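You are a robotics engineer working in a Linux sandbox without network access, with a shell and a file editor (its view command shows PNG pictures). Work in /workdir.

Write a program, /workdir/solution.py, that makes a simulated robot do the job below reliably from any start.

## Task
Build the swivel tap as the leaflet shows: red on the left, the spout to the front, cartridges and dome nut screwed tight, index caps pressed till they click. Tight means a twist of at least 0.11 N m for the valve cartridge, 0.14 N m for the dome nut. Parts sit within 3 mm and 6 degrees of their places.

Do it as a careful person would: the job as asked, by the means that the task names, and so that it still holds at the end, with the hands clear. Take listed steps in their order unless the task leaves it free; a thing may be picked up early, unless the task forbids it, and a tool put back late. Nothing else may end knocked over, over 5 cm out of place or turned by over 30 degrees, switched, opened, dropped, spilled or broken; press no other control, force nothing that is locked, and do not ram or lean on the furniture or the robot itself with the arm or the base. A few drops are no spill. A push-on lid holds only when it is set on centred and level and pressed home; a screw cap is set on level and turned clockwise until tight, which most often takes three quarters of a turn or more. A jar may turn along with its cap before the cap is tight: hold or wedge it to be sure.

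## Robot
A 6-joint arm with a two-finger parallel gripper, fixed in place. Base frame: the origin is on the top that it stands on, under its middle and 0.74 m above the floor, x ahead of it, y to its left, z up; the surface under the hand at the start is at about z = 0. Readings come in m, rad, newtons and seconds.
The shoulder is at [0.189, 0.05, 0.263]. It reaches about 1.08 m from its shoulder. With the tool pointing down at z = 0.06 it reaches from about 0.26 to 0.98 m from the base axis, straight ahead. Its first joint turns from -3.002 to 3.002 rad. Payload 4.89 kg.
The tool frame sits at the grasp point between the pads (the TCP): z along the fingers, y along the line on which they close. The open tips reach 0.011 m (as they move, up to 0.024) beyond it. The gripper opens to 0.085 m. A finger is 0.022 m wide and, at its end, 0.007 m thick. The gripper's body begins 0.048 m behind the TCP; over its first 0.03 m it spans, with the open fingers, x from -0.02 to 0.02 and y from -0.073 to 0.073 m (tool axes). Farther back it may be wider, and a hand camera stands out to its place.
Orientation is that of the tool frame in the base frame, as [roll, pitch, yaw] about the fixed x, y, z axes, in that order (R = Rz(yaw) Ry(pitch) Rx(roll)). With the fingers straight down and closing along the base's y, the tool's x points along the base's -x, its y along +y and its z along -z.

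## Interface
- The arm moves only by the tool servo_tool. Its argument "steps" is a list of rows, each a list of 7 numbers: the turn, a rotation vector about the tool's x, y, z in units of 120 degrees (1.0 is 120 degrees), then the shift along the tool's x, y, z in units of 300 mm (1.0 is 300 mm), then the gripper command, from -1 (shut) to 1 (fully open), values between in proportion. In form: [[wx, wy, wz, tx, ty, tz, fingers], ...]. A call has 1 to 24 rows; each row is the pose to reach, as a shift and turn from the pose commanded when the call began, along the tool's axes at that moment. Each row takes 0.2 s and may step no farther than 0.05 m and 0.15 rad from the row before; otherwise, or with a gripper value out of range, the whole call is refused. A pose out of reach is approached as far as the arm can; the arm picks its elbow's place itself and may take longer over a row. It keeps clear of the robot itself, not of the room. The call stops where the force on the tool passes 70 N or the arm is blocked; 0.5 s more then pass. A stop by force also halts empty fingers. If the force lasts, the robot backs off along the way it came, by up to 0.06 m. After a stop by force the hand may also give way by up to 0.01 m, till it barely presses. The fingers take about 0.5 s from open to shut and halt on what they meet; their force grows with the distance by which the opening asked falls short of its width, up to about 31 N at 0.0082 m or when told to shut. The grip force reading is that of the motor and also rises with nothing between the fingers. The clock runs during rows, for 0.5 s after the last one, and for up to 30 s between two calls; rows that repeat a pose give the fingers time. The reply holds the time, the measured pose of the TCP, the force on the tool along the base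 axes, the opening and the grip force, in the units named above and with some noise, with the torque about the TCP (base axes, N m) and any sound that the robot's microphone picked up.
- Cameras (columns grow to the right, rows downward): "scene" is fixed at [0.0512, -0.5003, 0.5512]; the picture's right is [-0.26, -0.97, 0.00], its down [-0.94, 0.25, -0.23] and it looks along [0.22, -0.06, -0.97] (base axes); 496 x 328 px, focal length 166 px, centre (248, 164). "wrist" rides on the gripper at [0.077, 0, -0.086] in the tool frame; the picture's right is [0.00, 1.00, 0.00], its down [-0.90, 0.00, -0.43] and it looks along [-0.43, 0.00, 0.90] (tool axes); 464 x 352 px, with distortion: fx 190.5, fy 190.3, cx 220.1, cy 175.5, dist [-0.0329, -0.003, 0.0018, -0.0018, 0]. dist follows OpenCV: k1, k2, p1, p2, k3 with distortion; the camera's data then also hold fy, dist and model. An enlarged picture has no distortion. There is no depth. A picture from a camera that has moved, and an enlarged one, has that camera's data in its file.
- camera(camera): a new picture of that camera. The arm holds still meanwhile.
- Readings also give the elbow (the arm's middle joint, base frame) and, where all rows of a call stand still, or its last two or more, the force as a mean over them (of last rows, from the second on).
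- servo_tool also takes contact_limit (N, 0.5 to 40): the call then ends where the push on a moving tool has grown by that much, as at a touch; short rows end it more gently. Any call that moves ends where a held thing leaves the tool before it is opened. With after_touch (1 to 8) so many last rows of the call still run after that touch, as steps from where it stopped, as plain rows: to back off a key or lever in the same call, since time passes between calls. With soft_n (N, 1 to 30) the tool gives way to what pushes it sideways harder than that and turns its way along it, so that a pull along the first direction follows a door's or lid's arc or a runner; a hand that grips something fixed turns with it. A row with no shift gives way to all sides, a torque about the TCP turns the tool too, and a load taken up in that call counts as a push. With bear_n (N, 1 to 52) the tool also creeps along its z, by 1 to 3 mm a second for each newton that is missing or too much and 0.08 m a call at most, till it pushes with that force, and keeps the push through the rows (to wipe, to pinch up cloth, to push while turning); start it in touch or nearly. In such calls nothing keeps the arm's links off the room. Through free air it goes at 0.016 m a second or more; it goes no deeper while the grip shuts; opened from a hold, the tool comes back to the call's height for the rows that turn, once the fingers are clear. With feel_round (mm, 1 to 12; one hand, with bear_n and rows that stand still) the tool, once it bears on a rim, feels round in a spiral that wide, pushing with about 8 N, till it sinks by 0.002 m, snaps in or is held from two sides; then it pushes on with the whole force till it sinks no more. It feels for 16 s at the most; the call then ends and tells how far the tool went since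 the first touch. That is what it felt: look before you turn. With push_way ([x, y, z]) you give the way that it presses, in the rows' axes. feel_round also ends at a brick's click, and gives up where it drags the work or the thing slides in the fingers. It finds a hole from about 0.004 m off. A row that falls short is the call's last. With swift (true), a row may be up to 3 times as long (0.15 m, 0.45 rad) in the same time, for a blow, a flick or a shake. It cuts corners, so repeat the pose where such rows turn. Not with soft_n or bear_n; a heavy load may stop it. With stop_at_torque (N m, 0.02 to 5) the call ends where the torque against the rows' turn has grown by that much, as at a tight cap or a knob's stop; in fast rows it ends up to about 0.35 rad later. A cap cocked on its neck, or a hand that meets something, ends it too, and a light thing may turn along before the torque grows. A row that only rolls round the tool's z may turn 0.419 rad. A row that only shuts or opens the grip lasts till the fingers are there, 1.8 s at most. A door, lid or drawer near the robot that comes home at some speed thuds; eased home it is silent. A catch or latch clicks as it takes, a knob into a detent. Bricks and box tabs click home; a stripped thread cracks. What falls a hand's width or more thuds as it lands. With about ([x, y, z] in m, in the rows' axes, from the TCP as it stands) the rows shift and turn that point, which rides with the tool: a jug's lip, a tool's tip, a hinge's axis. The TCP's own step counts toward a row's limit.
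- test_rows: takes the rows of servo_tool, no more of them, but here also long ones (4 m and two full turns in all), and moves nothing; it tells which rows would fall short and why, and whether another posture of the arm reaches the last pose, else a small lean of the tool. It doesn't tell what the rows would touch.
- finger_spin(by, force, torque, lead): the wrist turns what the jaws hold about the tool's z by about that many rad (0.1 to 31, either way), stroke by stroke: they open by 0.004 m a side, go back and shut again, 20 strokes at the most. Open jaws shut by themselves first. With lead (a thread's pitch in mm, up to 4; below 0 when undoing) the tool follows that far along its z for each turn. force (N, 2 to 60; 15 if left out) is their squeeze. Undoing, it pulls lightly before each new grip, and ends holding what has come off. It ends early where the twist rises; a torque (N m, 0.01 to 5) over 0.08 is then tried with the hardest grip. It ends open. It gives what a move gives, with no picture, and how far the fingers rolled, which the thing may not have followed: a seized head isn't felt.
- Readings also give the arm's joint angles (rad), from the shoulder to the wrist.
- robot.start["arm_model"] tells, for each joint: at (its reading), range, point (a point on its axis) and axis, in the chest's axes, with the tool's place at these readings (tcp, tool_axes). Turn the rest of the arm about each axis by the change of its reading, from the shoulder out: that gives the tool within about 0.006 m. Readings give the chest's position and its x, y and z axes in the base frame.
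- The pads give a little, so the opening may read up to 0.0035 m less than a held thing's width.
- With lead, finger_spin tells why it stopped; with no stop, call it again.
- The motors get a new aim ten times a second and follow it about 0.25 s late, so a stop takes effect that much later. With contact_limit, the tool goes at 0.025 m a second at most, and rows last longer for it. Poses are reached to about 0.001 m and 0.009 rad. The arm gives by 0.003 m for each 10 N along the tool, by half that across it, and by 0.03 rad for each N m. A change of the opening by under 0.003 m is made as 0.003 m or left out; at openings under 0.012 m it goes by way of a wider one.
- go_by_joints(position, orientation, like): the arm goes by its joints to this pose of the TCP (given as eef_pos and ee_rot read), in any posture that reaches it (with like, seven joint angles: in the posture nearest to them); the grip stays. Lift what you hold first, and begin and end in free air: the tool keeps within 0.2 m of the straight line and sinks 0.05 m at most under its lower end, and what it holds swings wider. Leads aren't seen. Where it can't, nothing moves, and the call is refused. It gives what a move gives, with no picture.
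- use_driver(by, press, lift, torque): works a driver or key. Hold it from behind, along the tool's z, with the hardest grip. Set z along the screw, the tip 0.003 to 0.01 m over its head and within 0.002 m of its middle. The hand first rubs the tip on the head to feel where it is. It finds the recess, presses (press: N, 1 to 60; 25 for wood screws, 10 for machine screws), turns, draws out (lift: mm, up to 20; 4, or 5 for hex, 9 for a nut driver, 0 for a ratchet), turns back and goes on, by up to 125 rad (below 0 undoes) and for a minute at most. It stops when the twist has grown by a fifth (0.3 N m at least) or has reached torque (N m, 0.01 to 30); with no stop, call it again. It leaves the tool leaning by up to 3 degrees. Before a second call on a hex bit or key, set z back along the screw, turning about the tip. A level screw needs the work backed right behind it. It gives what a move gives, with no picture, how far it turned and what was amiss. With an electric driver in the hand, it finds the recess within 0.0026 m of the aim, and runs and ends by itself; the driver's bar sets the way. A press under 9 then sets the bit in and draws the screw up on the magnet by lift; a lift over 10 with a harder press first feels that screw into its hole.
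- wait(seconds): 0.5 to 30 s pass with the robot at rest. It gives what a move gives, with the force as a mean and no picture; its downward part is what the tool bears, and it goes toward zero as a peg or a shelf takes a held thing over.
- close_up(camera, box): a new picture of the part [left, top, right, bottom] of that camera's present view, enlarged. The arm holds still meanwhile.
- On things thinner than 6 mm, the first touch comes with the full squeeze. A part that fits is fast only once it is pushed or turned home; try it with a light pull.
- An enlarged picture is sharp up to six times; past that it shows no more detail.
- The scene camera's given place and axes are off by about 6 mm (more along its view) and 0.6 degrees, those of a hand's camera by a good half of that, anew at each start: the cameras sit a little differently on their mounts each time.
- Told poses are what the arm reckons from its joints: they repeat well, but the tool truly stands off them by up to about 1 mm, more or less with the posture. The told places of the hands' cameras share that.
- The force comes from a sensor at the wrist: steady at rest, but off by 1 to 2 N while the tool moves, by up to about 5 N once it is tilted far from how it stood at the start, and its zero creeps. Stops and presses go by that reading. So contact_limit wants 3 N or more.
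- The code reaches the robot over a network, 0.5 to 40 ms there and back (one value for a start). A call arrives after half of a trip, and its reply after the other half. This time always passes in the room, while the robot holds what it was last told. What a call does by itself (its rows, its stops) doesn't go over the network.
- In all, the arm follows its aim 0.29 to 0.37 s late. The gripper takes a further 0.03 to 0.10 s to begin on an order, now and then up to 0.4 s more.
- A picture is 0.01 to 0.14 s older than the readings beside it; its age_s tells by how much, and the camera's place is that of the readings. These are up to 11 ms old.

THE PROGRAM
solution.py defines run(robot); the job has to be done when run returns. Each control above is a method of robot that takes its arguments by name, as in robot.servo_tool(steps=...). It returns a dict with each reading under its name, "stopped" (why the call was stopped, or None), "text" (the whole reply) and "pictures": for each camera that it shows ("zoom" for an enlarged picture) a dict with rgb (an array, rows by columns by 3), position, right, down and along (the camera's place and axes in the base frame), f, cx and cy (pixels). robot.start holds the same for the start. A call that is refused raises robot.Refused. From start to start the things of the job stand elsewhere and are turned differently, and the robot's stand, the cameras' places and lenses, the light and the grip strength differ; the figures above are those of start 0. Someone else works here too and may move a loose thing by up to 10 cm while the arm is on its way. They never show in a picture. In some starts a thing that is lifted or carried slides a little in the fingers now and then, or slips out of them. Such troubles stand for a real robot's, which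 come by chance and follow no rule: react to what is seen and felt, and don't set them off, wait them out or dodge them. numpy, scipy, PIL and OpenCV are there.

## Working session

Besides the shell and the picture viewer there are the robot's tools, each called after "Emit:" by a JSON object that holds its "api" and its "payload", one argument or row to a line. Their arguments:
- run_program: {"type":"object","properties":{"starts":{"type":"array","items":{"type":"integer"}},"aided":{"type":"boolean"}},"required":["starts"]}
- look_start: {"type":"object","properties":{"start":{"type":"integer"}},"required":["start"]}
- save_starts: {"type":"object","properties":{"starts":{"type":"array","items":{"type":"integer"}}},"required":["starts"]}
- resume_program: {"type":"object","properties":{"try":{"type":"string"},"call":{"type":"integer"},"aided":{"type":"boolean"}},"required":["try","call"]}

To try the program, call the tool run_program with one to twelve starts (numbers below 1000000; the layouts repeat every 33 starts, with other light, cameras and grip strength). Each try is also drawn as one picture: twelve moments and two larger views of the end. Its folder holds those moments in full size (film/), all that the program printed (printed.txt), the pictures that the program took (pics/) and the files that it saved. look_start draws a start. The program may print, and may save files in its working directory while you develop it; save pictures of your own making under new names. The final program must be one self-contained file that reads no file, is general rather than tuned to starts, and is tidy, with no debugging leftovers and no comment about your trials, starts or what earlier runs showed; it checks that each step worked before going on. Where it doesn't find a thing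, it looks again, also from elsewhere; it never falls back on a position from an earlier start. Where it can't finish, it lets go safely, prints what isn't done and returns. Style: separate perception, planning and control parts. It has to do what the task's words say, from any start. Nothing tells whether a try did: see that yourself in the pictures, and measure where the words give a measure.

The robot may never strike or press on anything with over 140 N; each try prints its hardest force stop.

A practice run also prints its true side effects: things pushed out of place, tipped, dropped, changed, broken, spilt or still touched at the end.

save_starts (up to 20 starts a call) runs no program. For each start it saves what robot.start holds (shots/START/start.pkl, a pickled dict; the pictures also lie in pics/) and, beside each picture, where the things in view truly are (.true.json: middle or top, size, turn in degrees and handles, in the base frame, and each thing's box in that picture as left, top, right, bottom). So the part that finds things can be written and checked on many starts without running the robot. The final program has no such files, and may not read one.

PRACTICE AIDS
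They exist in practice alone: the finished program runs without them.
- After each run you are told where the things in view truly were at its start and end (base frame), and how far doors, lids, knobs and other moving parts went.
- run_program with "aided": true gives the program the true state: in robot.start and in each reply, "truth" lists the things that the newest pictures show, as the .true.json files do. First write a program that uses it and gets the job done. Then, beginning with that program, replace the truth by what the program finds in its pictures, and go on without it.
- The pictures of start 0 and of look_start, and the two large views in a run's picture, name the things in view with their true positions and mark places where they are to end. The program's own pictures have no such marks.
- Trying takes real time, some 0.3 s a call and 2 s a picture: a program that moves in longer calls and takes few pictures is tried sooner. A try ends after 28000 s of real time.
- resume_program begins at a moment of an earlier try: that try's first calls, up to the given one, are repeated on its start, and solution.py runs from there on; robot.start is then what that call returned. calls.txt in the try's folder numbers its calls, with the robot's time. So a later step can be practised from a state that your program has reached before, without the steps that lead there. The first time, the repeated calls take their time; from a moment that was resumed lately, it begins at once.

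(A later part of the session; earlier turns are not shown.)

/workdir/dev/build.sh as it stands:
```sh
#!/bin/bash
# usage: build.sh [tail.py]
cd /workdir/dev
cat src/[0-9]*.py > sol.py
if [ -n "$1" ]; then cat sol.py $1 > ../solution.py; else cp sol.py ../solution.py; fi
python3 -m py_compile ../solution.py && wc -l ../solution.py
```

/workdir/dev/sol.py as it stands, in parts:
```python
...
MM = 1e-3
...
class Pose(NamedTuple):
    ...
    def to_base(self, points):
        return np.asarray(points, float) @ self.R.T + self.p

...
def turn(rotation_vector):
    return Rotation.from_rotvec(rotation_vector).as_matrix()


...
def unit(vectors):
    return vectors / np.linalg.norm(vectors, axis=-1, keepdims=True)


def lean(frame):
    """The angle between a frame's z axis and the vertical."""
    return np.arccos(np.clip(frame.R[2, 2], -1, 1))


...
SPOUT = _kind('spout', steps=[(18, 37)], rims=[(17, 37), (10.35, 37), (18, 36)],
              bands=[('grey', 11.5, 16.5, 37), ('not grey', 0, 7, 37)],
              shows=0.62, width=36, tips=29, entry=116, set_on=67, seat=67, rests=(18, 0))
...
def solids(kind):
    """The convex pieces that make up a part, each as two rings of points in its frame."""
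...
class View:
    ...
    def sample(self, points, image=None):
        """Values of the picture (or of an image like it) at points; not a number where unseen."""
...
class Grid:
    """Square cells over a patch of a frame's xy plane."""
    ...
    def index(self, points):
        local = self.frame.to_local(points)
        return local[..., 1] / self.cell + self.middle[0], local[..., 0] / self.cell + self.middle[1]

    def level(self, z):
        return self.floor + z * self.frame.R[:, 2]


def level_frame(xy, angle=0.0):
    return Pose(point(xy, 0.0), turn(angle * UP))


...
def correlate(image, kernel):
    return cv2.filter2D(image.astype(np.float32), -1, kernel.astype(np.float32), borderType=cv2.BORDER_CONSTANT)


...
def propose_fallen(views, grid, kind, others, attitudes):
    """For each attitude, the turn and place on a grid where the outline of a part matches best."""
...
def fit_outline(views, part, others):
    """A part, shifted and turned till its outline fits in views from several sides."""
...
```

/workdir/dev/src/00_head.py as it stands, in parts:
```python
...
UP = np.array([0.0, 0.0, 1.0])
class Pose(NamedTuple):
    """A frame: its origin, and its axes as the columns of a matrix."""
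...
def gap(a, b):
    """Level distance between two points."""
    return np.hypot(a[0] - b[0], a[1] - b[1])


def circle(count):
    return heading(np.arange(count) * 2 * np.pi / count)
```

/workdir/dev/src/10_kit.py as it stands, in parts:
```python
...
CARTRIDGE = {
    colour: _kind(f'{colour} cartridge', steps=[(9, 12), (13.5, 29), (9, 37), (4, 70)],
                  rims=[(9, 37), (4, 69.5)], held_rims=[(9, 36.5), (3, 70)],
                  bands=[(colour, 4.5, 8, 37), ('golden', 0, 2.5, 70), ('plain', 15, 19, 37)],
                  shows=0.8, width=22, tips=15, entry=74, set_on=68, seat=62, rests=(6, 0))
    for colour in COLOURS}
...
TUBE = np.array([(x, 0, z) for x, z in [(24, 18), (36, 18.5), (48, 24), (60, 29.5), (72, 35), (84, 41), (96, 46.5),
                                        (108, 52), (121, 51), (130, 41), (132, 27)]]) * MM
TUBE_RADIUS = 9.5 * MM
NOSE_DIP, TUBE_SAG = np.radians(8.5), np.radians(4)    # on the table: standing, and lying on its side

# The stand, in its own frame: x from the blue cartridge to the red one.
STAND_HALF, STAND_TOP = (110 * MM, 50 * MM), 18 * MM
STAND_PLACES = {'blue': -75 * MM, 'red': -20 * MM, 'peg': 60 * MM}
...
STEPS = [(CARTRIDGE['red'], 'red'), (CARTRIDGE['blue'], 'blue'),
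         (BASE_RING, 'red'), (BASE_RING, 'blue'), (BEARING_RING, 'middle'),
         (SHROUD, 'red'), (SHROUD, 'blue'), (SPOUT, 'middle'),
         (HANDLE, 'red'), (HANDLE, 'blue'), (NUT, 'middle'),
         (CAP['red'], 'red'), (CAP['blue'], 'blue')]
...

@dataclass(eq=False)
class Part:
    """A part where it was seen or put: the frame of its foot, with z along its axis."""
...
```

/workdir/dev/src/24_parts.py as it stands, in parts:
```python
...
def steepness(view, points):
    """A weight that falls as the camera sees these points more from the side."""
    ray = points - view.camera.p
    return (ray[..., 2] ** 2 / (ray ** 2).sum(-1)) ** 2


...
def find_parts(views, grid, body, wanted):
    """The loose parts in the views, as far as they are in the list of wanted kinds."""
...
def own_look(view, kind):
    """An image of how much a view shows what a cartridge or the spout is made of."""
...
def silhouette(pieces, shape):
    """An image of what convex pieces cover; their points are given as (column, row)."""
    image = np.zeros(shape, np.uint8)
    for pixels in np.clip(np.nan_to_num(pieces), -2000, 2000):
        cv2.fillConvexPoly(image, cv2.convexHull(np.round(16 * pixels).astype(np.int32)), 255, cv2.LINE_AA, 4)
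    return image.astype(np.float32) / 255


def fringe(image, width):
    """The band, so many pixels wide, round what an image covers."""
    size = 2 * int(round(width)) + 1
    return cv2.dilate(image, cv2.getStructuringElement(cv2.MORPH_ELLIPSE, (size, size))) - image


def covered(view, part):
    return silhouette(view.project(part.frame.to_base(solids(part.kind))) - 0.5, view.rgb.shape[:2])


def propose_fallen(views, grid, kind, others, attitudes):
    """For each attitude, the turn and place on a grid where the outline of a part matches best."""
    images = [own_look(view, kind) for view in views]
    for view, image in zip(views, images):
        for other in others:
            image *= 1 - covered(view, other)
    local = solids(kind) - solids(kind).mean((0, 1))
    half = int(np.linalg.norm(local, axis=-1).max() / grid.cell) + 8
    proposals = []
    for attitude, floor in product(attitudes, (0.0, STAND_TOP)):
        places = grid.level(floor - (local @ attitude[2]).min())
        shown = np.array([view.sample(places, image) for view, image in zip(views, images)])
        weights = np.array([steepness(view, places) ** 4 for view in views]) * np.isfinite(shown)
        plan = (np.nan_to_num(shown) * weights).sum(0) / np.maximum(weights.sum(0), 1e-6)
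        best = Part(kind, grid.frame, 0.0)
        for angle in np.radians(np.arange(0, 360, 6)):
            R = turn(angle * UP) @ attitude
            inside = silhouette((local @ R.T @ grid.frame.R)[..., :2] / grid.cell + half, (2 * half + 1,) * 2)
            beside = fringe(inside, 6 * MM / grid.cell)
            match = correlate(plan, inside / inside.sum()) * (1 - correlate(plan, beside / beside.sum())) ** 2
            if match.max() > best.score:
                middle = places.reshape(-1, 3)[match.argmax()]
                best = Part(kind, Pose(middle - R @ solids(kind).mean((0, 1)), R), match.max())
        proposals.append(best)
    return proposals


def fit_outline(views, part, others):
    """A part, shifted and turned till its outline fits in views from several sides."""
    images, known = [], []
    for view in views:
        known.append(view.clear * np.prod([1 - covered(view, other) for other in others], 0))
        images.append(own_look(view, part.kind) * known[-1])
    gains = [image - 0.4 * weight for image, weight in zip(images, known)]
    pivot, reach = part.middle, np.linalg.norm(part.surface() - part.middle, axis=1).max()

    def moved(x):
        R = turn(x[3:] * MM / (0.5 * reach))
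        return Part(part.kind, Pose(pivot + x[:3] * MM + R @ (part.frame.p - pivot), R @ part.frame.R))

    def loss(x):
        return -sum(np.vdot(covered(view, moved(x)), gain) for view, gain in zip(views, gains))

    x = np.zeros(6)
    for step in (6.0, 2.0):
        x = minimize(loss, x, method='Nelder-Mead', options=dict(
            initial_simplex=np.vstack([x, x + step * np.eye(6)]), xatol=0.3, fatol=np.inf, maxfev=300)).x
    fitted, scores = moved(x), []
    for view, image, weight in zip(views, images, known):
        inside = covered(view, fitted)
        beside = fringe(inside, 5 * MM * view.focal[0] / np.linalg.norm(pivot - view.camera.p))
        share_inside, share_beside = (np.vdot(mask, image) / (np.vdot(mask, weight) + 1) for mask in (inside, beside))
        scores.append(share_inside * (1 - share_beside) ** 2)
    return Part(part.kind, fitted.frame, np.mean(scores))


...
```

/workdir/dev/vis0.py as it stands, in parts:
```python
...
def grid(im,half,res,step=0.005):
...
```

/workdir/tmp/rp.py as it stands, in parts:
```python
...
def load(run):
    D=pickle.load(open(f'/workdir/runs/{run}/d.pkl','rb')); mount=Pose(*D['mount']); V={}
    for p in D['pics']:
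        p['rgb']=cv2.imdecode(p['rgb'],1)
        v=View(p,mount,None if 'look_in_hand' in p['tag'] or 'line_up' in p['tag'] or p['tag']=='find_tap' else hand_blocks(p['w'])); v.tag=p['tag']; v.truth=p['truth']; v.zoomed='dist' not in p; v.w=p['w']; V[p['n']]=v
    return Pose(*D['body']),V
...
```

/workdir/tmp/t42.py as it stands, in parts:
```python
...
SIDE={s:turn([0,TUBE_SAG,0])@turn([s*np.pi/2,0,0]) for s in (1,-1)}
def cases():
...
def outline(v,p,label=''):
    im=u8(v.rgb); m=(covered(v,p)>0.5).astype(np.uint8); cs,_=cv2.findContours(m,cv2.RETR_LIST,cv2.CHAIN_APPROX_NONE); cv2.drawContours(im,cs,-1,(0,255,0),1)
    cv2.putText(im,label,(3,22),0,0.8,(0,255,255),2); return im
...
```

```bash
cd /workdir && cat dev/src/50_job.py
```

```text
# ======================================================================================
# The job
# ======================================================================================

class Load(NamedTuple):
    """What is in the hand."""
    part: Part      # as it stood where it was picked up
    grip: Grip


class Job:
    """Looks, plans and moves, step by step, and checks each step before the next."""

    ATTEMPTS = 6
    LOOKOUTS = [(0.48, 0.0), (0.45, -0.17), (0.45, 0.15)]
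    CALIBRATION_POSES = [(-2.4, 0, 0.26), (-2.0, -0.05, 0.18), (-0.8, 0.05, 0.18),
                         (0.4, 0, 0.26), (1.0, -0.05, 0.18), (2.4, 0.05, 0.18)]     # spin, x on the body, height
    NEAR_SURVEY = [(0, -0.11), (-0.3, -0.11), (-0.3, 0.11), (0, 0.11), (0.3, 0.11), (0.3, -0.11)]
    WIDE_SURVEY = [(0.48, -0.2), (0.16, -0.22), (-0.16, -0.22), (-0.48, -0.2),
                   (-0.48, 0.2), (-0.16, 0.17), (0.16, 0.17), (0.48, 0.2)]

    def __init__(self, robot):
        self.arm = Arm(robot)
        self.camera = Camera(robot, self.arm)
        self.bench = Bench(None)
        self.planner = Planner(self.arm.kinematics, self.bench)
        self.load = None
        self.to_do = list(STEPS)
        self.surveys = 0
        self.reached_station = False    # whether the part of this step has been on its station

    def run(self):
        try:
            self.find_tap()
            self.calibrate()
            self.survey()
            while self.to_do:
                self.build(*self.to_do[0])
                self.to_do.pop(0)
        except Trouble as trouble:
            print(f'Stopped: {trouble}.')
        self.withdraw()
        for kind, station in self.to_do:
            print(f'Not done: {kind.name} at the {station} station.')

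    def build(self, kind, station):
        """One step of the leaflet. After a trouble it looks anew and goes on from what it sees."""
        seated, self.reached_station = self.bench.seated(kind, station), False
        for attempt in range(self.ATTEMPTS):
            try:
                left = self.recover(seated) if attempt else None
                if left is None:
                    self.make_room(seated)
                    self.fetch(kind)
                    self.set_on(seated)
                else:
                    self.take_again(left, seated)
                self.fasten(seated)
                self.check_seat(seated)
                if kind in (SPOUT, NUT):
                    self.aim_spout()
                self.bench.built.append(seated)
                return
            except Trouble as trouble:
                print(f'{kind.name}: {trouble}.')
        raise Trouble(f'the {kind.name} could not be fitted')

    def recover(self, seated):
        """Frees the hand and looks round; gives the part if it was left on its station."""
        self.let_go()
        if self.reached_station:
            self.go(self.planner.viewpoints(self.arm.aim, seated.top, 0.2))
            left = self.look_closely(seated, 6 * MM, np.array([0, 5, 10, 20, 30, 45]) * MM)
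            if left.score > seated.kind.shows:
                return left
        self.reached_station = False
        self.survey()
        return None

    # ---- getting about ---------------------------------------------------------------

    def go(self, options):
        """Travels to the first of the options that the arm can reach, and gives it."""
        points = hand_points(self.arm.asked_opening if self.load is None else self.load.grip.width)[::3]
        if self.load is not None:
            held = Part(self.load.part.kind, self.load.grip.hold.inverse())
            points = np.concatenate([points, held.surface()])
        refused = []
        for option in islice(options, 400):
            if any(gap(option.above.p, pose.p) < 0.05 and np.linalg.norm(turn_between(option.above.R, pose.R)) < 0.15
                   for pose in refused):
                continue
            onward = [] if option.target is None else [option.target]
            if option.sequel is not None:
                onward += [option.sequel.above, option.sequel.target]
            for route in self.planner.routes(self.arm.aim, option.above, points):
                if self.arm.can_reach(*route, *onward):
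                    self.arm.travel(*route)
                    return option
            refused.append(option.above)
        raise Trouble('there is no way to get there')

    def go_high(self, place):
        """Travels to somewhere high over a place, before anything is known of the table."""
        kinematics = self.arm.kinematics
        goals = [kinematics.with_spin(point(place, height), -UP, spin) for height in (0.38, 0.32)
                 for spin in (kinematics.spin(self.arm.aim), 0.0, 1.5, -1.5)]
        goals = [goal for goal in goals if kinematics.slack(goal) > 0]
        for goal in goals:
            if self.arm.can_reach(goal):
                self.arm.travel(goal)
                return
        if not any(self.arm.jump(goal) for goal in goals):
            raise Trouble('the arm finds no way over the table')

    def rise(self, height):
        """Takes the tool straight up to this height, or as near to it as the arm reaches."""
        goal = self.arm.kinematics.raised(self.arm.aim, height)
        if goal is not self.arm.aim:
            self.arm.travel(goal, pace=0.5)

    def withdraw(self):
        """Sets down what is held, and takes the hand away from the work."""
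        try:
            self.let_go()
            if self.bench.body is not None:
                self.go(Option(0, self.planner.over_tap(height)) for height in (0.32, 0.26))
        except Trouble as trouble:
            print(f'While withdrawing: {trouble}.')

    # ---- looking ---------------------------------------------------------------------

    def look_at(self, place, distance, radius):
        self.go(self.planner.viewpoints(self.arm.aim, place, distance))
        return self.camera.close(place, radius)

    def find_tap(self):
        """Finds the body from afar, then from straight above."""
        for lookout in (None, *self.LOOKOUTS):
            if lookout is not None:
                self.go_high(lookout)
            body, match = max((find_body(view) for view in (self.camera.scene(), self.camera.whole())),
                              key=lambda found: found[1])
            if match < 0.3:
                continue
            self.bench.body = body
            self.go_high(body.p)
            view = self.look_at(point(body.p, 0.05), 0.36, 0.15)
            self.bench.body, match = find_body(view)
            if match > 0.5 and dots_shown(view, self.bench.body) > 0.5:
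                return
        self.bench.body = None
        raise Trouble('the body of the tap is not to be seen')

    def calibrate(self):
        """Measures the body's place and the camera's mount from views of the bare body."""
        body, views = self.bench.body, []
        for spin, x, z in self.CALIBRATION_POSES:
            pose = self.arm.kinematics.with_spin(body.to_base([x, -0.02, z]), -UP, spin)
            if self.arm.can_reach(pose):
                self.arm.travel(pose)
                views.append(self.camera.close(body.to_base([0, -0.02, 0.06]), 0.085))
        for search in (12 * MM, 6 * MM, 3 * MM):
            sightings = [sighting for view in views for sighting in sight_marks(view, body, search)]
            if len(sightings) < 8:
                raise Trouble('the marks on the body do not show')
            self.camera.mount, body, error = solve_mount(sightings, body)
        if error > 0.8 * MM:
            raise Trouble('the views of the body do not agree')
        self.bench.body = body

    def survey(self):
        """Finds all loose parts anew, each time from slightly different places.

        If some are missing, it looks on from farther out.
        """
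        bench, wanted = self.bench, [kind for kind, _ in self.to_do]
        offset = 0.04 * heading(2.4 * self.surveys) * (self.surveys > 0)
        self.surveys += 1
        close_views, whole_views = [], []
        for places in (self.NEAR_SURVEY, self.WIDE_SURVEY):
            for xy in places:
                try:
                    close_views.append(self.look_at(bench.body.to_base(point(xy, 0) + offset), 0.42, 0.2))
                except Trouble:
                    continue
                if bench.ground is None:
                    whole_views.append(self.camera.whole())
            if not close_views:
                continue
            bench.ground = bench.ground or Ground(whole_views, bench.body)
            bench.loose = find_parts(close_views, Grid(bench.body, (0.62, 0.33), 1.5 * MM), bench.body, wanted)
            if len(bench.loose) == len(wanted):
                break
        bench.stand = find_stand(bench.loose) or bench.stand

    def view_of(self, part, margin, in_hand=False):
        middle = part.frame.to_base(np.mean([height for _, height in part.kind.rims]) * UP)
        return self.camera.close(middle, part.kind.radius + margin + 0.014, in_hand)

    def look_closely(self, part, search, shifts):
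        """What shows of a part near where it should be."""
        view = self.view_of(part, search)
        view.covers = self.bench.on_axis(part.frame.p)
        return locate(view, part, search, shifts)

    def look_in_hand(self):
        """Measures how the held part sits in the fingers; tells whether it shows there."""
        self.check_load()
        seen = locate_held(self.view_of(self.held(), 6 * MM, in_hand=True), self.held())
        if seen.score > 0.7:
            self.load = Load(self.load.part, self.load.grip._replace(hold=seen.frame.inverse().carry(self.arm.pose)))
        return seen.score > 0.7

    # ---- taking and setting down -----------------------------------------------------

    def make_room(self, seated):
        """Moves away the parts that would be hard to get at once this one is on the tap."""
        for part in self.planner.hemmed_in(self.arm.aim, seated):
            self.pick(part)
            self.set_down()

    def fetch(self, kind):
        """Takes a part of this kind in a grip that it can be fitted with."""
        def best_cost(part):
            return min((option.cost for option in self.planner.grips(self.arm.aim, part)), default=np.inf)

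        for _ in range(5):
            parts = [part for part in self.bench.loose if part.kind is kind]
            if not parts:
                raise Trouble('it is nowhere to be seen')
            part = min(parts, key=best_cost)
            self.pick(self.planner.crowding(self.arm.aim, part) or part)
            if self.load.part is part and self.load.grip.use == 'fit':
                return
            self.set_down()
        raise Trouble('no good grip on it was found')

    def approach(self, part):
        """Brings the open hand over a part, which is looked at closely; gives the grip to take."""
        if part.lies:
            self.measure_lying(part)
        for _ in range(3):
            grip = self.go(self.planner.grips(self.arm.aim, part)).grip
            self.arm.set_opening(grip.opening)
            if part.lies:
                break
            shifts = np.array(part.kind.rests) - part.frame.p[2]
            seen = self.look_closely(part, 8 * MM, [0.0, *shifts[(abs(shifts) > MM) & (abs(shifts) < 0.02)]])
            if seen.score < 0.55:
                raise Trouble(f'the {part.kind.name} is not where it was')
            moved, part.frame = np.linalg.norm(seen.frame.p - part.frame.p), seen.frame
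            if moved < 4 * MM:
                break
        return grip

    def measure_lying(self, part):
        """Measures a part on its side from straight above, where its outline shows truly."""
        middle = part.frame.to_base(part.kind.height / 2 * UP)
        view = self.look_at(0.6 * middle + 0.4 * part.surface().mean(0), 0.3, 0.14)
        seen = find_lying([view], Grid(level_frame(middle), (0.17, 0.17), 0.6 * MM), part.kind, like=part.frame)
        if seen.score < 0.6:
            raise Trouble(f'the {part.kind.name} is not where it was')
        part.frame = seen.frame

    def grasp(self, part):
        """Closes the fingers on a part; gives the height that the hand came from."""
        grip = self.approach(part)
        pose = part.frame.carry(grip.hold)
        above = pose.at_height(self.arm.aim.p[2])
        self.arm.travel(above)
        self.arm.settle_at(above.p)
        if self.arm.probe(pose.p - above.p + 0.01 * UP, 6, 8 * MM):
            raise Trouble(f'the hand met something on its way down to the {part.kind.name}')
        self.arm.settle_at(pose.p + 0.01 * UP)
        if self.arm.probe(-0.01 * UP, 6, 3 * MM) and self.arm.pose.p[2] > pose.p[2] + 3 * MM:
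            raise Trouble(f'the hand met something beside the {part.kind.name}')
        self.arm.set_opening(0)
        if abs(self.arm.opening - grip.width) > 4.5 * MM:
            raise Trouble(f'the fingers did not close on the {part.kind.name} as they should')
        self.load = Load(part, grip)
        return above.p[2]

    def pick(self, part):
        height = self.grasp(part)
        self.bench.loose.remove(part)
        if self.arm.probe(0.04 * UP, 15, 8 * MM):
            raise Trouble(f'the {part.kind.name} does not come free')
        self.rise(height)
        self.check_load()

    def check_load(self):
        if self.arm.opening < self.load.grip.width - 6 * MM:
            raise Trouble(f'the {self.load.part.kind.name} has slipped in the fingers')

    def held(self):
        """The held part where the grip has it."""
        return Part(self.load.part.kind, self.arm.pose.carry(self.load.grip.hold.inverse()))

    def set_down(self):
        """Stands the held part on a free spot of the table."""
        part, grip = self.load
        option = self.go(self.planner.set_downs(self.arm.aim, part, grip))
        if not self.arm.probe(option.target.p - option.above.p + 0.02 * UP, 5, 8 * MM):
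            self.arm.probe(-0.048 * UP, 4, 2 * MM)
        self.arm.set_opening(grip.opening)
        self.bench.loose.append(Part(part.kind, option.target.carry(grip.hold.inverse())))
        self.load = None
        self.rise(option.above.p[2])

    def lift_off(self):
        """Draws the held part up till it is higher than the tap; tells whether it came free."""
        start = self.arm.aim
        goal = self.arm.kinematics.raised(start, start.p[2] + self.planner.OVER_TAP - self.held().frame.p[2])
        return goal is start or not self.arm.probe(goal.p - start.p, 20, 8 * MM)

    def let_go(self):
        """Leaves the hand empty and clear of what it was working on."""
        if self.load is not None and self.arm.opening > 4 * MM:
            part, grip = self.load
            if self.arm.opening < grip.width - 6 * MM:    # it hangs by a thinner place, higher up
                slide = part.kind.height - part.kind.tips - 0.01
                self.load = Load(part, grip._replace(hold=grip.hold.shifted(slide * UP)))
            if self.lift_off():
                self.set_down()
        self.load = None
        self.arm.set_opening(self.arm.opening + 8 * MM)
        self.rise(min(self.arm.aim.p[2] + 0.1, 0.2))

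    # ---- fitting ---------------------------------------------------------------------

    def line_up(self, seated):
        """Brings the held part, as the camera shows it, upright over its station."""
        for _ in range(3):
            if not self.look_in_hand():
                raise Trouble('it does not show in the hand')
            frame = self.held().frame
            miss = point(seated.frame.p - frame.p, 0)
            if lean(frame) > np.radians(15):
                raise Trouble('it has tipped in the fingers')
            if lean(frame) > np.radians(1.8):
                upright = Pose(frame.p + miss, turn(np.cross(frame.R[:, 2], UP)) @ frame.R)
                self.arm.travel(upright.carry(self.load.grip.hold), pace=0.3)
            elif np.linalg.norm(miss) > 1.5 * MM:
                self.arm.settle_at(self.arm.pose.p + miss)
            else:
                return

    def set_on(self, seated):
        """Sets the held part on its station, as far down as it goes without fastening."""
        kind = seated.kind

        def above(height):
            return self.held().frame.p[2] - height

        self.go(self.planner.fittings(self.arm.aim, seated, self.load.grip))
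        self.line_up(seated)
        self.reached_station, self.arm.clicks = True, 0
        self.arm.probe(-above(kind.entry + 4 * MM) * UP, 6, 6 * MM)
        self.arm.settle_at(self.arm.pose.p + point(seated.frame.p - self.held().frame.p, 0), 0.3 * MM)
        for limit, feel in ((6, False), (14, False), (12, True)):
            if feel:
                self.arm.bear(10, feel_round=4)
            self.arm.probe(-max(above(kind.set_on) + 2 * MM, MM) * UP, limit, 3 * MM)
            if above(kind.set_on) < 2.5 * MM or self.look_in_hand() and above(kind.set_on) < 2.5 * MM:
                return
        raise Trouble('it does not go on')

    def take_again(self, left, seated):
        """Grips a part that was left on its station, and sets it on anew if it isn't well on."""
        self.grasp(left)
        well_on = (gap(left.frame.p, seated.frame.p) < 2 * MM and lean(left.frame) < np.radians(3)
                   and left.frame.p[2] < seated.kind.set_on + 2 * MM)
        if not well_on and self.lift_off():
            self.set_on(seated)

    def fasten(self, seated):
        """Screws the part tight or presses it home where it needs that, and takes the hand off."""
        kind, grip = seated.kind, self.load.grip
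        self.load = None
        if kind in THREADS:
            slide = grip.hold.p[2] - hold_at(grip.width, kind.tips, 0.0, 0.0).p[2]
            if slide > 3 * MM:
                self.arm.set_opening(grip.width + 10 * MM)
                self.arm.probe(-slide * UP, 6, 3 * MM)
            if not any(self.arm.screw(*THREADS[kind]) for _ in range(5)):
                raise Trouble('it does not get tight')
        self.arm.set_opening(grip.width + 10 * MM)
        self.rise(max(self.arm.aim.p[2] + 0.03, 0.17))
        if kind in CAP.values():
            self.press_home(seated)

    def press_home(self, seated):
        """Presses a cap with the shut fingers, harder and harder, until it has clicked."""
        self.arm.set_opening(0)
        contact = seated.top + tip_reach(0) * UP
        self.arm.travel(Pose(contact + 8 * MM * UP, self.arm.aim.R))
        for limit in (20, 38):
            self.arm.probe((contact[2] - 0.02 - self.arm.pose.p[2]) * UP, limit, 2 * MM)
            if self.arm.clicks:
                break
        else:
            self.arm.bear(50)
        self.rise(contact[2] + 0.035)
        self.arm.set_opening(0.04)
        if not self.arm.clicks:
            raise Trouble('it did not click')

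    def check_seat(self, seated):
        """Looks whether a part sits in its place; in doubt, also from straight above.

        The first look is aslant, so a part that sits too high shows as shifted.
        """
        seen = self.look_closely(seated, 5 * MM, ())
        if seen.score > seated.kind.shows and gap(seen.frame.p, seated.frame.p) < 1.5 * MM:
            return
        self.go(self.planner.viewpoints(self.arm.aim, seated.top, 0.2))
        seen = self.look_closely(seated, 5 * MM, (0.0, 5 * MM, 10 * MM))
        if (seen.score < seated.kind.shows or np.linalg.norm(seen.frame.p - seated.frame.p) > 2.5 * MM
                or lean(seen.frame) > np.radians(5)):
            raise Trouble('it does not sit in its place')

    def aim_spout(self):
        """Looks where the spout points, and swings it to the front if it is off."""
        seated = self.bench.seated(SPOUT, 'middle')
        for _ in range(3):
            view = self.look_at(seated.frame.to_base(TUBE[4]), 0.28, 0.11)
            seen = find_tube([view], seated, bearing(seated.frame.R[:, 0]) + np.radians(np.arange(-45, 46, 3)))
            error = turn_between(seated.frame.R, seen.frame.R)[2]
            if abs(error) < np.radians(3):
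                return
            self.swing_spout(seen, -error)
        raise Trouble('the spout does not point to the front')

    def swing_spout(self, spout, angle):
        """Turns the spout on its post, with its tube loosely between the fingers."""
        option = self.go(self.planner.straddles(self.arm.aim, spout))
        self.arm.set_opening(option.grip.opening)
        if self.arm.probe(option.target.p - option.above.p, 6, 6 * MM):
            raise Trouble('the hand met something beside the spout')
        self.arm.set_opening(option.grip.width)
        self.arm.travel(*(Pose(spout.frame.p, turn(share * angle * UP) @ spout.frame.R).carry(option.grip.hold)
                          for share in (1 / 3, 2 / 3, 1)), pace=0.2)
        self.arm.set_opening(option.grip.opening)
        self.rise(option.above.p[2])


def run(robot):
    Job(robot).run()
```

```bash
cd /workdir && diff dev/src_021/24_parts.py dev/src/24_parts.py | grep '^<' ; cat tmp/t42.py; cat tmp/rp.py; cat tmp/sm.sh; cat dev/exp_drop.py
```

```text
< def side_view_depth(kind, x, z):
<     """How far points of a part's x-z plane lie inside its outline; below zero outside."""
<     bottoms = [0.0] + [height for _, height in kind.steps]
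<     depths = [np.minimum(radius - np.abs(x), np.minimum(z, top - z) if top == kind.height else
<                          np.minimum(z - bottom, top - z))
<               for (radius, top), bottom in zip(kind.steps, bottoms)]
<     if kind is SPOUT:
<         line = np.concatenate([np.linspace(a, b, 3) for a, b in zip(TUBE, TUBE[1:])])
<         depths += [TUBE_RADIUS - np.hypot(x - place[0], z - place[2]) for place in line]
<     return np.max(depths, 0)
< 
< 
< def find_lying(views, grid, kind, taken=(), like=None):
<     """A part as it lies on its side somewhere on a grid, scored by its outline against the wood.
< 
<     It is not sought where the taken parts are. With `like`, it lies about as that frame does.
<     """
<     places = grid.level(0.9 * kind.radius)
<     shown = np.array([view.sample(places, foreign(view)) for view in views])
<     weights = np.array([steepness(view, places) ** 4 for view in views]) * np.isfinite(shown)
<     image = (np.nan_to_num(shown) * weights).sum(0) / np.maximum(weights.sum(0), 1e-6)
<     free = np.ones(image.shape)
<     for place, radius, _ in (post for part in taken for post in part.posts()):
<         free[np.linalg.norm(places[..., :2] - place[:2], axis=-1) < radius] = 0
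< 
<     reach = np.linalg.norm(Part(kind, level_frame((0, 0))).surface() - kind.height / 2 * UP, axis=1).max()
<     offsets = Grid(level_frame((0, 0), bearing(grid.frame.R[:, 0])), np.full(2, reach + 8 * MM), grid.cell).floor
<     sag = TUBE_SAG if kind is SPOUT else 0.0
<     if like is None:
<         poses = product(np.radians(np.arange(0, 360, 5)), (1, -1) if kind is SPOUT else (1,))
<     else:
<         poses = product(bearing(like.R[:, 0]) + np.radians(np.arange(-8, 8.1, 0.5)), [np.sign(like.R[2, 1])])
<     best = Part(kind, grid.frame, 0.0)
<     for angle, side in poses:
<         R = turn(angle * UP) @ turn([0, sag, 0]) @ turn([side * np.pi / 2, 0, 0])
<         depth = side_view_depth(kind, offsets @ R[:, 0], offsets @ R[:, 2] + kind.height / 2)
<         inside, beside = ramp(depth, 0, 4 * MM), ramp(depth, MM, -MM) * ramp(depth, -8 * MM, -4 * MM)
<         match = correlate(image * free, inside / inside.sum()) * (1 - correlate(image, beside / beside.sum())) ** 2
<         if match.max() > best.score:
<             middle = point(places.reshape(-1, 3)[match.argmax()], kind.radius)
<             best = Part(kind, Pose(middle - kind.height / 2 * R[:, 2], R), match.max())
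<     return best
< 
< 
< def shows_colour(views, cartridge):
<     """Whether the collar of a lying cartridge has the colour that it should have."""
<     colour, _, radius, height = cartridge.kind.bands[0]
<     collar = cartridge.frame.to_base((height - 4 * MM) * UP) + radius * UP + circle(6) * 3 * MM
<     return any(mean_seen(likeness(view.sample(collar), colour)) > 0.3 for view in views)
< 
< 
<     for kind in wanted:
<         if kind is SPOUT or kind in CARTRIDGE.values():
<             part = find_lying(views, grid, kind, found)
<             if part.score > 0.68 and (kind is SPOUT or shows_colour(views, part)):
<                 found.append(part)
from rp import *
import re
SIDE={s:turn([0,TUBE_SAG,0])@turn([s*np.pi/2,0,0]) for s in (1,-1)}
def cases():
    for s in (1,5,7,9,12,16,17):
        run=f'025_start{s}'; b,V=load(run)
        for l in open(f'/workdir/runs/{run}/drops.txt'):
            m=re.match(r'(valve cartridge|swivel spout) (\[.*\]) (\S+) (\S+) # (\d+)',l)
            if not m: continue
            c=np.array(eval(m[2])); tilt=int(m[4]); n=int(m[5])
            if tilt<5: continue
            vs=[V[k] for k in sorted(V) if k>n][:3]
            vs=[v for v in vs if np.linalg.norm(v.project(c)-np.array(v.rgb.shape[1::-1])/2)<80]
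            if not vs: continue
            if m[1]=='swivel spout': kind=SPOUT
            else:
                px=vs[0].project(c).astype(int); w=vs[0].rgb[max(px[1]-45,0):px[1]+45,max(px[0]-45,0):px[0]+45]
                kind=CARTRIDGE['red' if likeness(w,'red').sum()>likeness(w,'blue').sum() else 'blue']
            yield run,b,V,kind,c,tilt,vs
def outline(v,p,label=''):
    im=u8(v.rgb); m=(covered(v,p)>0.5).astype(np.uint8); cs,_=cv2.findContours(m,cv2.RETR_LIST,cv2.CHAIN_APPROX_NONE); cv2.drawContours(im,cs,-1,(0,255,0),1)
    cv2.putText(im,label,(3,22),0,0.8,(0,255,255),2); return im
if __name__=='__main__':
    ims=[]
    for run,b,V,kind,c,tilt,vs in cases():
        A=[SIDE[1],SIDE[-1],np.eye(3),turn([np.pi,0,0])] if kind is SPOUT else [turn([np.radians(99),0,0])]
        t=time.time(); P=propose_fallen(vs,Grid(level_frame(c),(0.11,0.11) if kind is SPOUT else (0.05,0.05),1.5*MM),kind,[],A); t1=time.time()-t
        P.sort(key=lambda p:-p.score)
        t=time.time(); F=[fit_outline(vs,p,[]) for p in P[:3]]; t2=time.time()-t; f=max(F,key=lambda p:p.score)
        cc=f.frame.to_base([0.0615,0,0.0305] if kind is SPOUT else [0,0,0.035])
        print(run[4:],kind.name[:5],len(vs),'coarse',[round(float(p.score),2) for p in P[:4]],'fit',[round(float(p.score),2) for p in F],'err',((cc-c)*1e3).round(1),'tilt',tilt,round(np.degrees(lean(f.frame))),'t %.1f %.1f'%(t1,t2))
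        ims.append(outline(vs[-1],f,run[4:]))
    mont(ims,'a.png',5,0.58)
import sys,time,pickle,glob; sys.path[:0]=['/workdir/dev','/workdir/tmp']
from sol import *; from mont import mont
def u8(rgb): return np.clip(np.nan_to_num(rgb),0,255).astype(np.uint8)[:,:,::-1].copy()
def load(run):
    D=pickle.load(open(f'/workdir/runs/{run}/d.pkl','rb')); mount=Pose(*D['mount']); V={}
    for p in D['pics']:
        p['rgb']=cv2.imdecode(p['rgb'],1)
        v=View(p,mount,None if 'look_in_hand' in p['tag'] or 'line_up' in p['tag'] or p['tag']=='find_tap' else hand_blocks(p['w'])); v.tag=p['tag']; v.truth=p['truth']; v.zoomed='dist' not in p; v.w=p['w']; V[p['n']]=v
    return Pose(*D['body']),V
def draw(v,parts=(),label=''):
    im=u8(v.rgb)
    for q in parts:
        for r,h in q.kind.rims:
            for x,y in v.project(q.frame.to_base(circle(24)*r+h*UP)): cv2.circle(im,(int(x),int(y)),1,(0,255,0),-1)
    cv2.putText(im,label,(3,16),0,0.55,(0,255,255),1); return im
if __name__=='__main__':   # cols scale run:n,n,n ...
    ims=[]
    for a in sys.argv[3:]:
        run,ns=a.split(':'); b,V=load(run)
        ims+=[draw(V[int(n)],(),f'{run} #{n}') for n in ns.split(',')]
    mont(ims,'/workdir/tmp/a.png',int(sys.argv[1]),float(sys.argv[2]))
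#!/bin/bash
# summary of a batch: sm.sh 020
for d in $(ls -d /workdir/runs/$1_* | sort -V); do echo "== $(basename $d) $(tail -1 $d/printed.txt | cut -c1-80)"; grep -n '!! \|SLID\|Traceback\|Error\|swing_spout\|take_again\|feel_round' $d/log.txt | awk '{$1=$1};1' | awk -F'!! [a-z_]* ' '{ if (NF>1) { if ($2==last) next; last=$2 } else last=""; print}' | sed 's/held \(#[0-9]*\) <\([a-z ]*\)\[.*-> <.*lean/held \1 \2 lean/; s/yaw [-0-9.]* //' | cut -c1-150 | head -${2:-8}; done

def run(robot):
    robot=Rec(robot); _R[:]=[robot]; job=Job(robot); rng=np.random.default_rng(int(abs(robot.start['eef_pos'][0])*1e5))
    out=open('drops.txt','w')
    try:
        job.find_tap(); job.calibrate(); job.survey(); B=job.bench; print('stand',B.stand and (_f(B.stand.p),bearing(B.stand.R[:,0])),file=out)
        for kind in (CARTRIDGE['red'],CARTRIDGE['blue'],SPOUT):
            part=next(p for p in B.loose if p.kind is kind)
            try:
                job.grasp(part); h=rng.uniform(0.04 if kind is SPOUT else 0.02,0.13)
                job.arm.probe(0.04*UP if h>0.04 else h*UP,15,8*MM)
                job.arm.travel(job.arm.aim.shifted(max(h-0.04,0)*UP+heading(rng.uniform(0,7))*rng.uniform(0.001,0.01)))
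            except Trouble as e: print(e,file=out); h=0
            job.load=None; job.arm.set_opening(0.085); job.rise(0.2); B.loose.remove(part)
            print(kind.name,'h',int(h*1e3),'from',_f(part.frame.p),file=out,flush=True)
        job.survey(); T={}
        for p in robot.pics[-14:]:
            for u in p['truth'] or []:
                if 'cartridge' in u['name'] or 'spout' in u['name']: T[tuple(np.round(u['centre'],2))]=u
        robot.tag.append('stereo')
        for u in T.values():
            print(u['name'],u['centre'],u['yaw'],u['tilt'],'#',robot.n,file=out,flush=True); c=np.array(u['centre']); r=0.11 if 'spout' in u['name'] else 0.06
            job.look_at(c,0.26,r)
            for s in (-1,1):
                pose=job.arm.aim.shifted(job.arm.aim.R[:,1]*0.07*(s if s<0 else 2))
                if job.arm.can_reach(pose): job.arm.travel(pose); job.camera.close(c,r)
    except Exception: _log(_tb.format_exc()); print(_tb.format_exc()[-600:])
    finally:
        b=job.bench.body
        _pk.dump(dict(pics=robot.pics,body=None if b is None else tuple(b),mount=tuple(job.camera.mount)),open('d.pkl','wb'))
```

```bash
cd /workdir && dev/build.sh && cd tmp && time python3 t42.py; cat /workdir/runs/025_start*/drops.txt | head -80
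```

```text
1984 ../solution.py
start1 red c 3 coarse [0.69, 0.61] fit [0.79, 0.79] err [ 0.2 -0.8 -2.9] tilt 90 88 t 0.2 0.5
start1 spout 3 coarse [0.51, 0.49, 0.41, 0.38] fit [0.59, 0.58, 0.22] err [ 1.9 -0.1 -1.7] tilt 98 91 t 2.2 0.7
start5 spout 2 coarse [0.51, 0.49, 0.47, 0.46] fit [0.56, 0.61, 0.61] err [-1.8  0.1  3.1] tilt 178 174 t 2.2 0.4
start5 red c 3 coarse [0.72, 0.69] fit [0.83, 0.82] err [-0.7  1.1 -3.1] tilt 99 98 t 0.3 0.5
start5 blue  3 coarse [0.7, 0.69] fit [0.81, 0.81] err [-0.9  1.  -3.3] tilt 99 98 t 0.3 0.4
start7 spout 3 coarse [0.57, 0.53, 0.46, 0.45] fit [0.66, 0.65, 0.65] err [-1.8 -2.2 -3.3] tilt 90 88 t 2.3 0.9
start7 red c 3 coarse [0.68, 0.63] fit [0.78, 0.78] err [ 0.9 -0.4 -2. ] tilt 90 86 t 0.3 0.3
start7 blue  3 coarse [0.67, 0.63] fit [0.79, 0.79] err [ 0.3 -0.8 -3.3] tilt 99 96 t 0.3 0.3
start9 spout 3 coarse [0.58, 0.54, 0.45, 0.44] fit [0.66, 0.66, 0.66] err [-1.3 -3.2 -2.5] tilt 95 91 t 2.3 1.0
start9 blue  3 coarse [0.66, 0.61] fit [0.78, 0.78] err [-0.4 -1.5 -5.1] tilt 119 122 t 0.3 0.5
start12 spout 2 coarse [0.63, 0.61, 0.49, 0.48] fit [0.69, 0.68, 0.69] err [-1.9 -1.7 -5.9] tilt 90 88 t 2.4 0.8
start12 red c 3 coarse [0.69, 0.59] fit [0.72, 0.72] err [-0.1  0.7 -2.4] tilt 96 96 t 0.3 0.5
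start12 blue  3 coarse [0.63, 0.53] fit [0.73, 0.74] err [-0.1 -0.3 -3.8] tilt 99 98 t 0.3 0.5
start16 spout 3 coarse [0.5, 0.45, 0.36, 0.34] fit [0.66, 0.52, 0.46] err [ 0.2 -1.8 -4.4] tilt 19 21 t 2.4 0.9
start16 red c 3 coarse [0.6, 0.57] fit [0.66, 0.67] err [ 0.5 -0.2 -1.3] tilt 99 95 t 0.3 0.6
start17 spout 2 coarse [0.58, 0.56, 0.47, 0.46] fit [0.67, 0.67, 0.67] err [-2.9 -1.9 -3.9] tilt 90 89 t 2.2 0.5
start17 blue  3 coarse [0.69, 0.68] fit [0.79, 0.79] err [-0.7  0.1 -3.4] tilt 99 98 t 0.3 0.4
stand ([300.1, -289.2, 0.0], np.float64(-3.046310003073296))
red cartridge h 107 from [319.6, -287.4, 6.0]
blue cartridge h 104 from [374.3, -282.6, 6.0]
spout h 74 from [239.3, -294.8, 18.0]
swivel spout [0.213, -0.238, 0.048] -155.0 1 # 112
valve cartridge [0.32, -0.287, 0.041] -175.0 0 # 121
valve cartridge [0.375, -0.283, 0.041] -167.0 0 # 130
valve cartridge [0.294, -0.29, 0.029] -177.0 90 # 139
valve cartridge [0.374, -0.282, 0.041] -175.0 0 # 148
swivel spout [0.173, -0.257, 0.023] -47.0 98 # 157
sealant cartridge [1.1, -0.518, 0.14] -176.0 0 # 166
stand ([243.0, -419.0, 0.0], np.float64(-3.053237158537968))
red cartridge h 74 from [262.8, -417.6, 6.0]
blue cartridge h 78 from [317.4, -413.0, 6.4]
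spout h 102 from [182.8, -424.3, 18.0]
swivel spout [0.051, -0.44, 0.015] 152.0 90 # 146
valve cartridge [0.273, -0.278, 0.011] -139.0 96 # 159
valve cartridge [0.411, -0.325, 0.01] -141.0 99 # 168
sealant cartridge [1.05, -0.618, 0.14] -176.0 0 # 177
stand ([234.5, -346.2, 0.0], np.float64(2.548422152845653))
red cartridge h 30 from [250.5, -357.4, 6.0]
the hand met something on its way down to the blue cartridge
blue cartridge h 0 from [295.8, -388.4, 6.0]
spout h 78 from [184.0, -312.0, 18.0]
swivel spout [0.199, -0.248, 0.056] 166.0 19 # 140
valve cartridge [0.275, -0.393, 0.028] -63.0 99 # 149
valve cartridge [0.296, -0.389, 0.041] 147.0 0 # 158
sealant cartridge [1.1, -0.618, 0.14] -176.0 0 # 167
stand ([290.4, -339.9, 0.0], np.float64(3.107752001895842))
red cartridge h 129 from [310.5, -341.8, 6.0]
blue cartridge h 66 from [365.9, -343.6, 6.0]
spout h 105 from [230.4, -339.0, 18.0]
swivel spout [0.231, -0.265, 0.024] 125.0 90 # 141
valve cartridge [0.311, -0.342, 0.041] 146.0 0 # 147
valve cartridge [0.401, -0.375, 0.028] -56.0 99 # 156
sealant cartridge [1.1, -0.568, 0.14] -176.0 0 # 165
stand ([368.9, 255.6, 0.0], np.float64(-1.0067579108673905))
red cartridge h 57 from [358.8, 272.1, 6.0]
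blue cartridge h 93 from [329.3, 318.7, 6.0]
spout h 48 from [401.2, 204.1, 18.0]
swivel spout [0.314, 0.188, 0.026] 135.0 178 # 151
valve cartridge [0.322, 0.243, 0.028] -40.0 99 # 157
valve cartridge [0.295, 0.281, 0.028] -45.0 99 # 166
sealant cartridge [0.618, 1.05, 0.14] -86.0 0 # 175
stand ([273.5, -329.5, 0.0], np.float64(3.0629352468803845))
red cartridge h 87 from [293.2, -331.4, 6.0]
blue cartridge h 27 from [347.5, -335.8, 6.0]
spout h 96 from [212.9, -325.2, 18.0]
swivel spout [0.241, -0.246, 0.024] 102.0 90 # 148
valve cartridge [0.269, -0.33, 0.029] -179.0 90 # 157
valve cartridge [0.349, -0.287, 0.028] 168.0 99 # 166
sealant cartridge [1.1, -0.568, 0.14] -176.0 0 # 175
stand ([313.5, -246.2, 0.0], np.float64(-3.0900885067075263))
red cartridge h 51 from [333.7, -245.1, 6.0]
blue cartridge h 45 from [388.6, -242.3, 6.0]
spout h 61 from [253.3, -248.9, 18.0]
swivel spout [0.275, -0.177, 0.024] 115.0 95 # 131
valve cartridge [0.335, -0.245, 0.041] 167.0 0 # 140
valve cartridge [0.445, -0.243, 0.02] -13.0 119 # 149
sealant cartridge [1.1, -0.468, 0.14] -176.0 0 # 158
real	0m30.396s
user	0m40.839s
sys	0m0.200s
```

```bash
cd /workdir/tmp && cat > t43.py <<'E'
from t42 import *
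import sol
C=list(cases())
init=[]
for run,b,V,kind,c,tilt,vs in C:
    A=[SIDE[1],SIDE[-1],np.eye(3),turn([np.pi,0,0])] if kind is SPOUT else [turn([np.radians(99),0,0])]
    P=propose_fallen(vs,Grid(level_frame(c),(0.11,0.11) if kind is SPOUT else (0.05,0.05),1.5*MM),kind,[],A); P.sort(key=lambda p:-p.score)
    init.append(max((fit_outline(vs,p,[]) for p in P[:3]),key=lambda p:p.score))
base=sol.solids.__wrapped__
for shrink in (0,0.3,0.6,0.9):
    @lru_cache
    def sl(kind):
        S=base(kind).copy(); 
        for piece in S:
            for ring in (piece[:16],piece[16:]):
                m=ring.mean(0); ring-=unit(ring-m)*shrink*MM
        return S
    sol.solids=sl; E={'c':[], 's':[]}; Sc={'c':[], 's':[]}
    for (run,b,V,kind,c,tilt,vs),p in zip(C,init):
        f=fit_outline(vs,p,[]); cc=f.frame.to_base([0.0615,0,0.0305] if kind is SPOUT else [0,0,0.035]); k='s' if kind is SPOUT else 'c'
        E[k].append([*((cc-c)*1e3),np.degrees(lean(f.frame))-tilt]); Sc[k].append(f.score)
    for k in E: print(shrink,k,np.mean(E[k],0).round(1),np.std(E[k],0).round(1),np.round(np.mean(Sc[k]),3),np.round(np.min(Sc[k]),3))
E
python3 t43.py
```

```text
0 c [-0.1 -0.1 -3.1 -1.4] [0.6 0.8 0.9 1.7] 0.768 0.665
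0 s [-1.1 -1.6 -2.7 -2.3] [1.5 1.  2.7 2.7] 0.646 0.585
0.3 c [-0.2 -0.1 -2.5 -1.3] [0.6 0.8 0.8 1.2] 0.788 0.682
0.3 s [-1.  -1.6 -2.  -2.7] [1.3 0.9 2.6 3. ] 0.653 0.59
0.6 c [-0.2 -0.1 -1.6 -1.5] [0.5 0.7 0.8 1.2] 0.797 0.693
0.6 s [-0.9 -1.5 -1.5 -2.7] [1.3 1.  2.7 3.1] 0.658 0.596
0.9 c [-0.2 -0.1 -1.  -1.4] [0.6 0.7 0.8 1.2] 0.784 0.687
0.9 s [-0.9 -1.4 -0.8 -2.1] [1.3 1.  2.7 2.8] 0.665 0.601
```

```bash
cd /workdir && python3 - <<'E'
import re
p='dev/src/10_kit.py'; s=open(p).read()
a=s.index('@lru_cache\ndef solids'); b=s.index('@dataclass(eq=False)\nclass Part')
s=s[:a]+'''@lru_cache
def solids(kind):
    """The convex pieces that make up a part, each as two rings of points in its frame.

    They are slimmer than the part by what its rounded edges take from its outline.
    """
    ring, bottoms, rounding = circle(16), [0.0] + [height for _, height in kind.steps], 0.7 * MM
    pieces = [ring * (radius - rounding) + np.multiply.outer([[bottom], [top]], UP)
              for (radius, top), bottom in zip(kind.steps, bottoms)]
    if kind is SPOUT:
        side = np.array([0.0, 1.0, 0.0])
        rings = [place + (TUBE_RADIUS - rounding) * ring @ [side, np.cross(way, side), way]
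                 for place, way in zip(TUBE, unit(np.gradient(TUBE, axis=0)))]
        pieces += zip(rings, rings[1:])
    return np.reshape(pieces, (len(pieces), -1, 3))


def on_its_side(kind):
    """The axes with which a cartridge or the spout may lie on the table; x is about level."""
    if kind is SPOUT:
        return [turn([0, TUBE_SAG, 0]) @ turn([side * np.pi / 2, 0, 0]) for side in (1, -1)]
    return [turn([np.pi / 2 + STEM_SAG, 0, 0])]


'''+s[b:]
s=s.replace('''NOSE_DIP, TUBE_SAG = np.radians(8.5), np.radians(4)    # on the table: standing, and lying on its side
''','''NOSE_DIP, TUBE_SAG = np.radians(8.5), np.radians(4)    # on the table: standing, and lying on its side
STEM_SAG = np.radians(9)                               # of a cartridge that lies on the table
TOPPLING = (*CARTRIDGE.values(), SPOUT)                # the kinds that are apt to fall over
''')
open(p,'w').write(s)

p='dev/src/24_parts.py'; s=open(p).read()
a=s.index('def propose_fallen'); b=s.index('def fit_outline')
s=s[:a]+'''def propose_fallen(views, grid, kind, others):
    """The places on a grid and the attitudes in which the outline of a part matches, the best first."""
    images = [own_look(view, kind) * uncovered(view, others) for view in views]
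    attitudes = on_its_side(kind) + ([np.eye(3), turn([np.pi, 0, 0])] if kind is SPOUT else [])
    middle = solids(kind).mean((0, 1))
    local = solids(kind) - middle
    half = int(np.linalg.norm(local, axis=-1).max() / grid.cell) + 8
    proposals = []
    for attitude, floor in product(attitudes, (0.0, STAND_TOP)):
        places = grid.level(floor - (local @ attitude[2]).min())
        shown = np.array([view.sample(places, image) for view, image in zip(views, images)])
        weights = np.array([steepness(view, places) ** 4 for view in views]) * np.isfinite(shown)
        plan = (np.nan_to_num(shown) * weights).sum(0) / np.maximum(weights.sum(0), 1e-6)
        scores, angles = np.zeros((2, *plan.shape))
        for angle in np.radians(np.arange(0, 360, 6)):
            pieces = local @ (turn(angle * UP) @ attitude).T @ grid.frame.R
            inside = silhouette(pieces[..., :2] / grid.cell + half, (2 * half + 1,) * 2)
            beside = fringe(inside, 6 * MM / grid.cell)
            match = correlate(plan, inside / inside.sum()) * (1 - correlate(plan, beside / beside.sum())) ** 2
            angles[match > scores] = angle
            scores = np.maximum(scores, match)
        for cell in map(tuple, np.argwhere((scores > 0.25) & (scores == ndimage.maximum_filter(scores, half)))):
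            R = turn(angles[cell] * UP) @ attitude
            proposals.append(Part(kind, Pose(places[cell] - R @ middle, R), scores[cell]))
    return sorted(proposals, key=lambda part: -part.score)


'''+s[b:]
s=s.replace('''def propose_fallen(views, grid, kind, others):''','''def uncovered(view, parts):
    return np.prod([1 - covered(view, part) for part in parts], 0)


def propose_fallen(views, grid, kind, others):''')
s=s.replace('''    images, known = [], []
    for view in views:
        known.append(view.clear * np.prod([1 - covered(view, other) for other in others], 0))
        images.append(own_look(view, part.kind) * known[-1])
''','''    known = [view.clear * uncovered(view, others) for view in views]
    images = [own_look(view, part.kind) * weight for view, weight in zip(views, known)]
''')
open(p,'w').write(s)
E
dev/build.sh; cd tmp; cat > t44.py <<'E'
from rp import *
import re
ALL=[k for k,_ in STEPS]
def surveys(V):
    out=[];cur=[]
    last=None
    for n in sorted(V):
        v=V[n]
        if v.tag.endswith('survey') and v.zoomed: cur.append(v)
        elif 'survey' not in v.tag and cur: out.append(cur); cur=[]
    if cur: out.append(cur)
    return out
def truths(vs):
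    T={}
    for v in vs:
        for u in v.truth or []:
            if 'valve' in u['name'] or 'swivel' in u['name']: T[tuple(np.round(u['centre'],2))]=u
    return list(T.values())
def centre(p): return p.frame.to_base([0.0615,0,0.0305] if p.kind is SPOUT else [0,0,p.kind.height/2])
if __name__=='__main__':
  for run,k in [(f'025_start{s}',1) for s in (1,5,7,9,12,16,17)]+[('022_start8',0)]:
    b,V=load(run); S=surveys(V); vs=S[k][:6]; T=truths(vs)
    t=time.time(); found=find_parts(vs,Grid(b,(0.62,0.33),1.5*MM),b,ALL); t0=time.time()-t
    print(run,len(S[k]),'found',len(found),'%.0fs'%t0,[(p.kind.name[:5],round(float(p.score),2)) for p in found if p.kind in TOPPLING])
    for kind in TOPPLING:
        if kind is not SPOUT and any(p.kind is kind for p in found): continue
        t=time.time(); P=propose_fallen(vs,Grid(b,(0.62,0.33),2.5*MM),kind,[p for p in found if p.kind is not kind]); t=time.time()-t
        D=[]
        for p in P:
            if all(gap(p.middle,q.middle)>0.05 for q in D): D.append(p)
        print('    ',kind.name,'%.1fs'%t,[(round(float(p.score),2),round(np.degrees(lean(p.frame))),int(min(gap(centre(p),u['centre']) for u in T if kind.name.split()[-1] in u['name'])*1e3)) for p in D[:4]])
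E
python3 t44.py
```

```text
1998 ../solution.py
025_start1 6 found 12 17s [('blue ', 0.61), ('red c', 0.31)]
     spout 8.2s [(0.58, 90, 6), (0.5, 0, 981), (0.44, 0, 801), (0.42, 180, 536)]
025_start5 14 found 11 16s [('spout', 0.73)]
     red cartridge 2.3s [(0.58, 99, 2), (0.27, 99, 356)]
     blue cartridge 2.4s [(0.54, 99, 2)]
     spout 7.9s [(0.54, 0, 424), (0.47, 0, 790), (0.47, 0, 4), (0.37, 180, 480)]
025_start7 14 found 11 16s [('red c', 0.33)]
     blue cartridge 2.1s [(0.51, 99, 1), (0.31, 99, 2)]
     spout 7.7s [(0.59, 90, 6), (0.55, 0, 404), (0.48, 0, 888), (0.37, 180, 438)]
025_start9 14 found 11 16s [('red c', 0.56)]
     blue cartridge 2.3s [(0.45, 99, 3)]
     spout 7.9s [(0.58, 90, 4), (0.48, 180, 451), (0.45, 0, 907), (0.36, 0, 734)]
025_start12 14 found 10 16s []
     red cartridge 2.2s [(0.53, 99, 0), (0.38, 99, 0), (0.27, 99, 246)]
     blue cartridge 2.2s [(0.47, 99, 0), (0.43, 99, 0)]
     spout 7.8s [(0.42, 0, 910), (0.41, 0, 1162), (0.3, 180, 302), (0.3, 0, 471)]
025_start16 14 found 11 17s [('blue ', 0.61)]
     red cartridge 2.5s [(0.56, 99, 1), (0.26, 99, 421)]
     spout 8.5s [(0.57, 0, 472), (0.54, 0, 916), (0.51, 0, 4), (0.45, 0, 384)]
025_start17 14 found 11 19s [('red c', 0.42)]
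     blue cartridge 2.6s [(0.5, 99, 0)]
     spout 9.0s [(0.62, 90, 7), (0.54, 0, 425), (0.51, 0, 440), (0.47, 0, 905)]
022_start8 6 found 12 17s [('blue ', 0.68), ('red c', 0.57)]
     spout 8.2s [(0.61, 90, 2), (0.44, 0, 526), (0.44, 0, 599), (0.38, 0, 763)]
```

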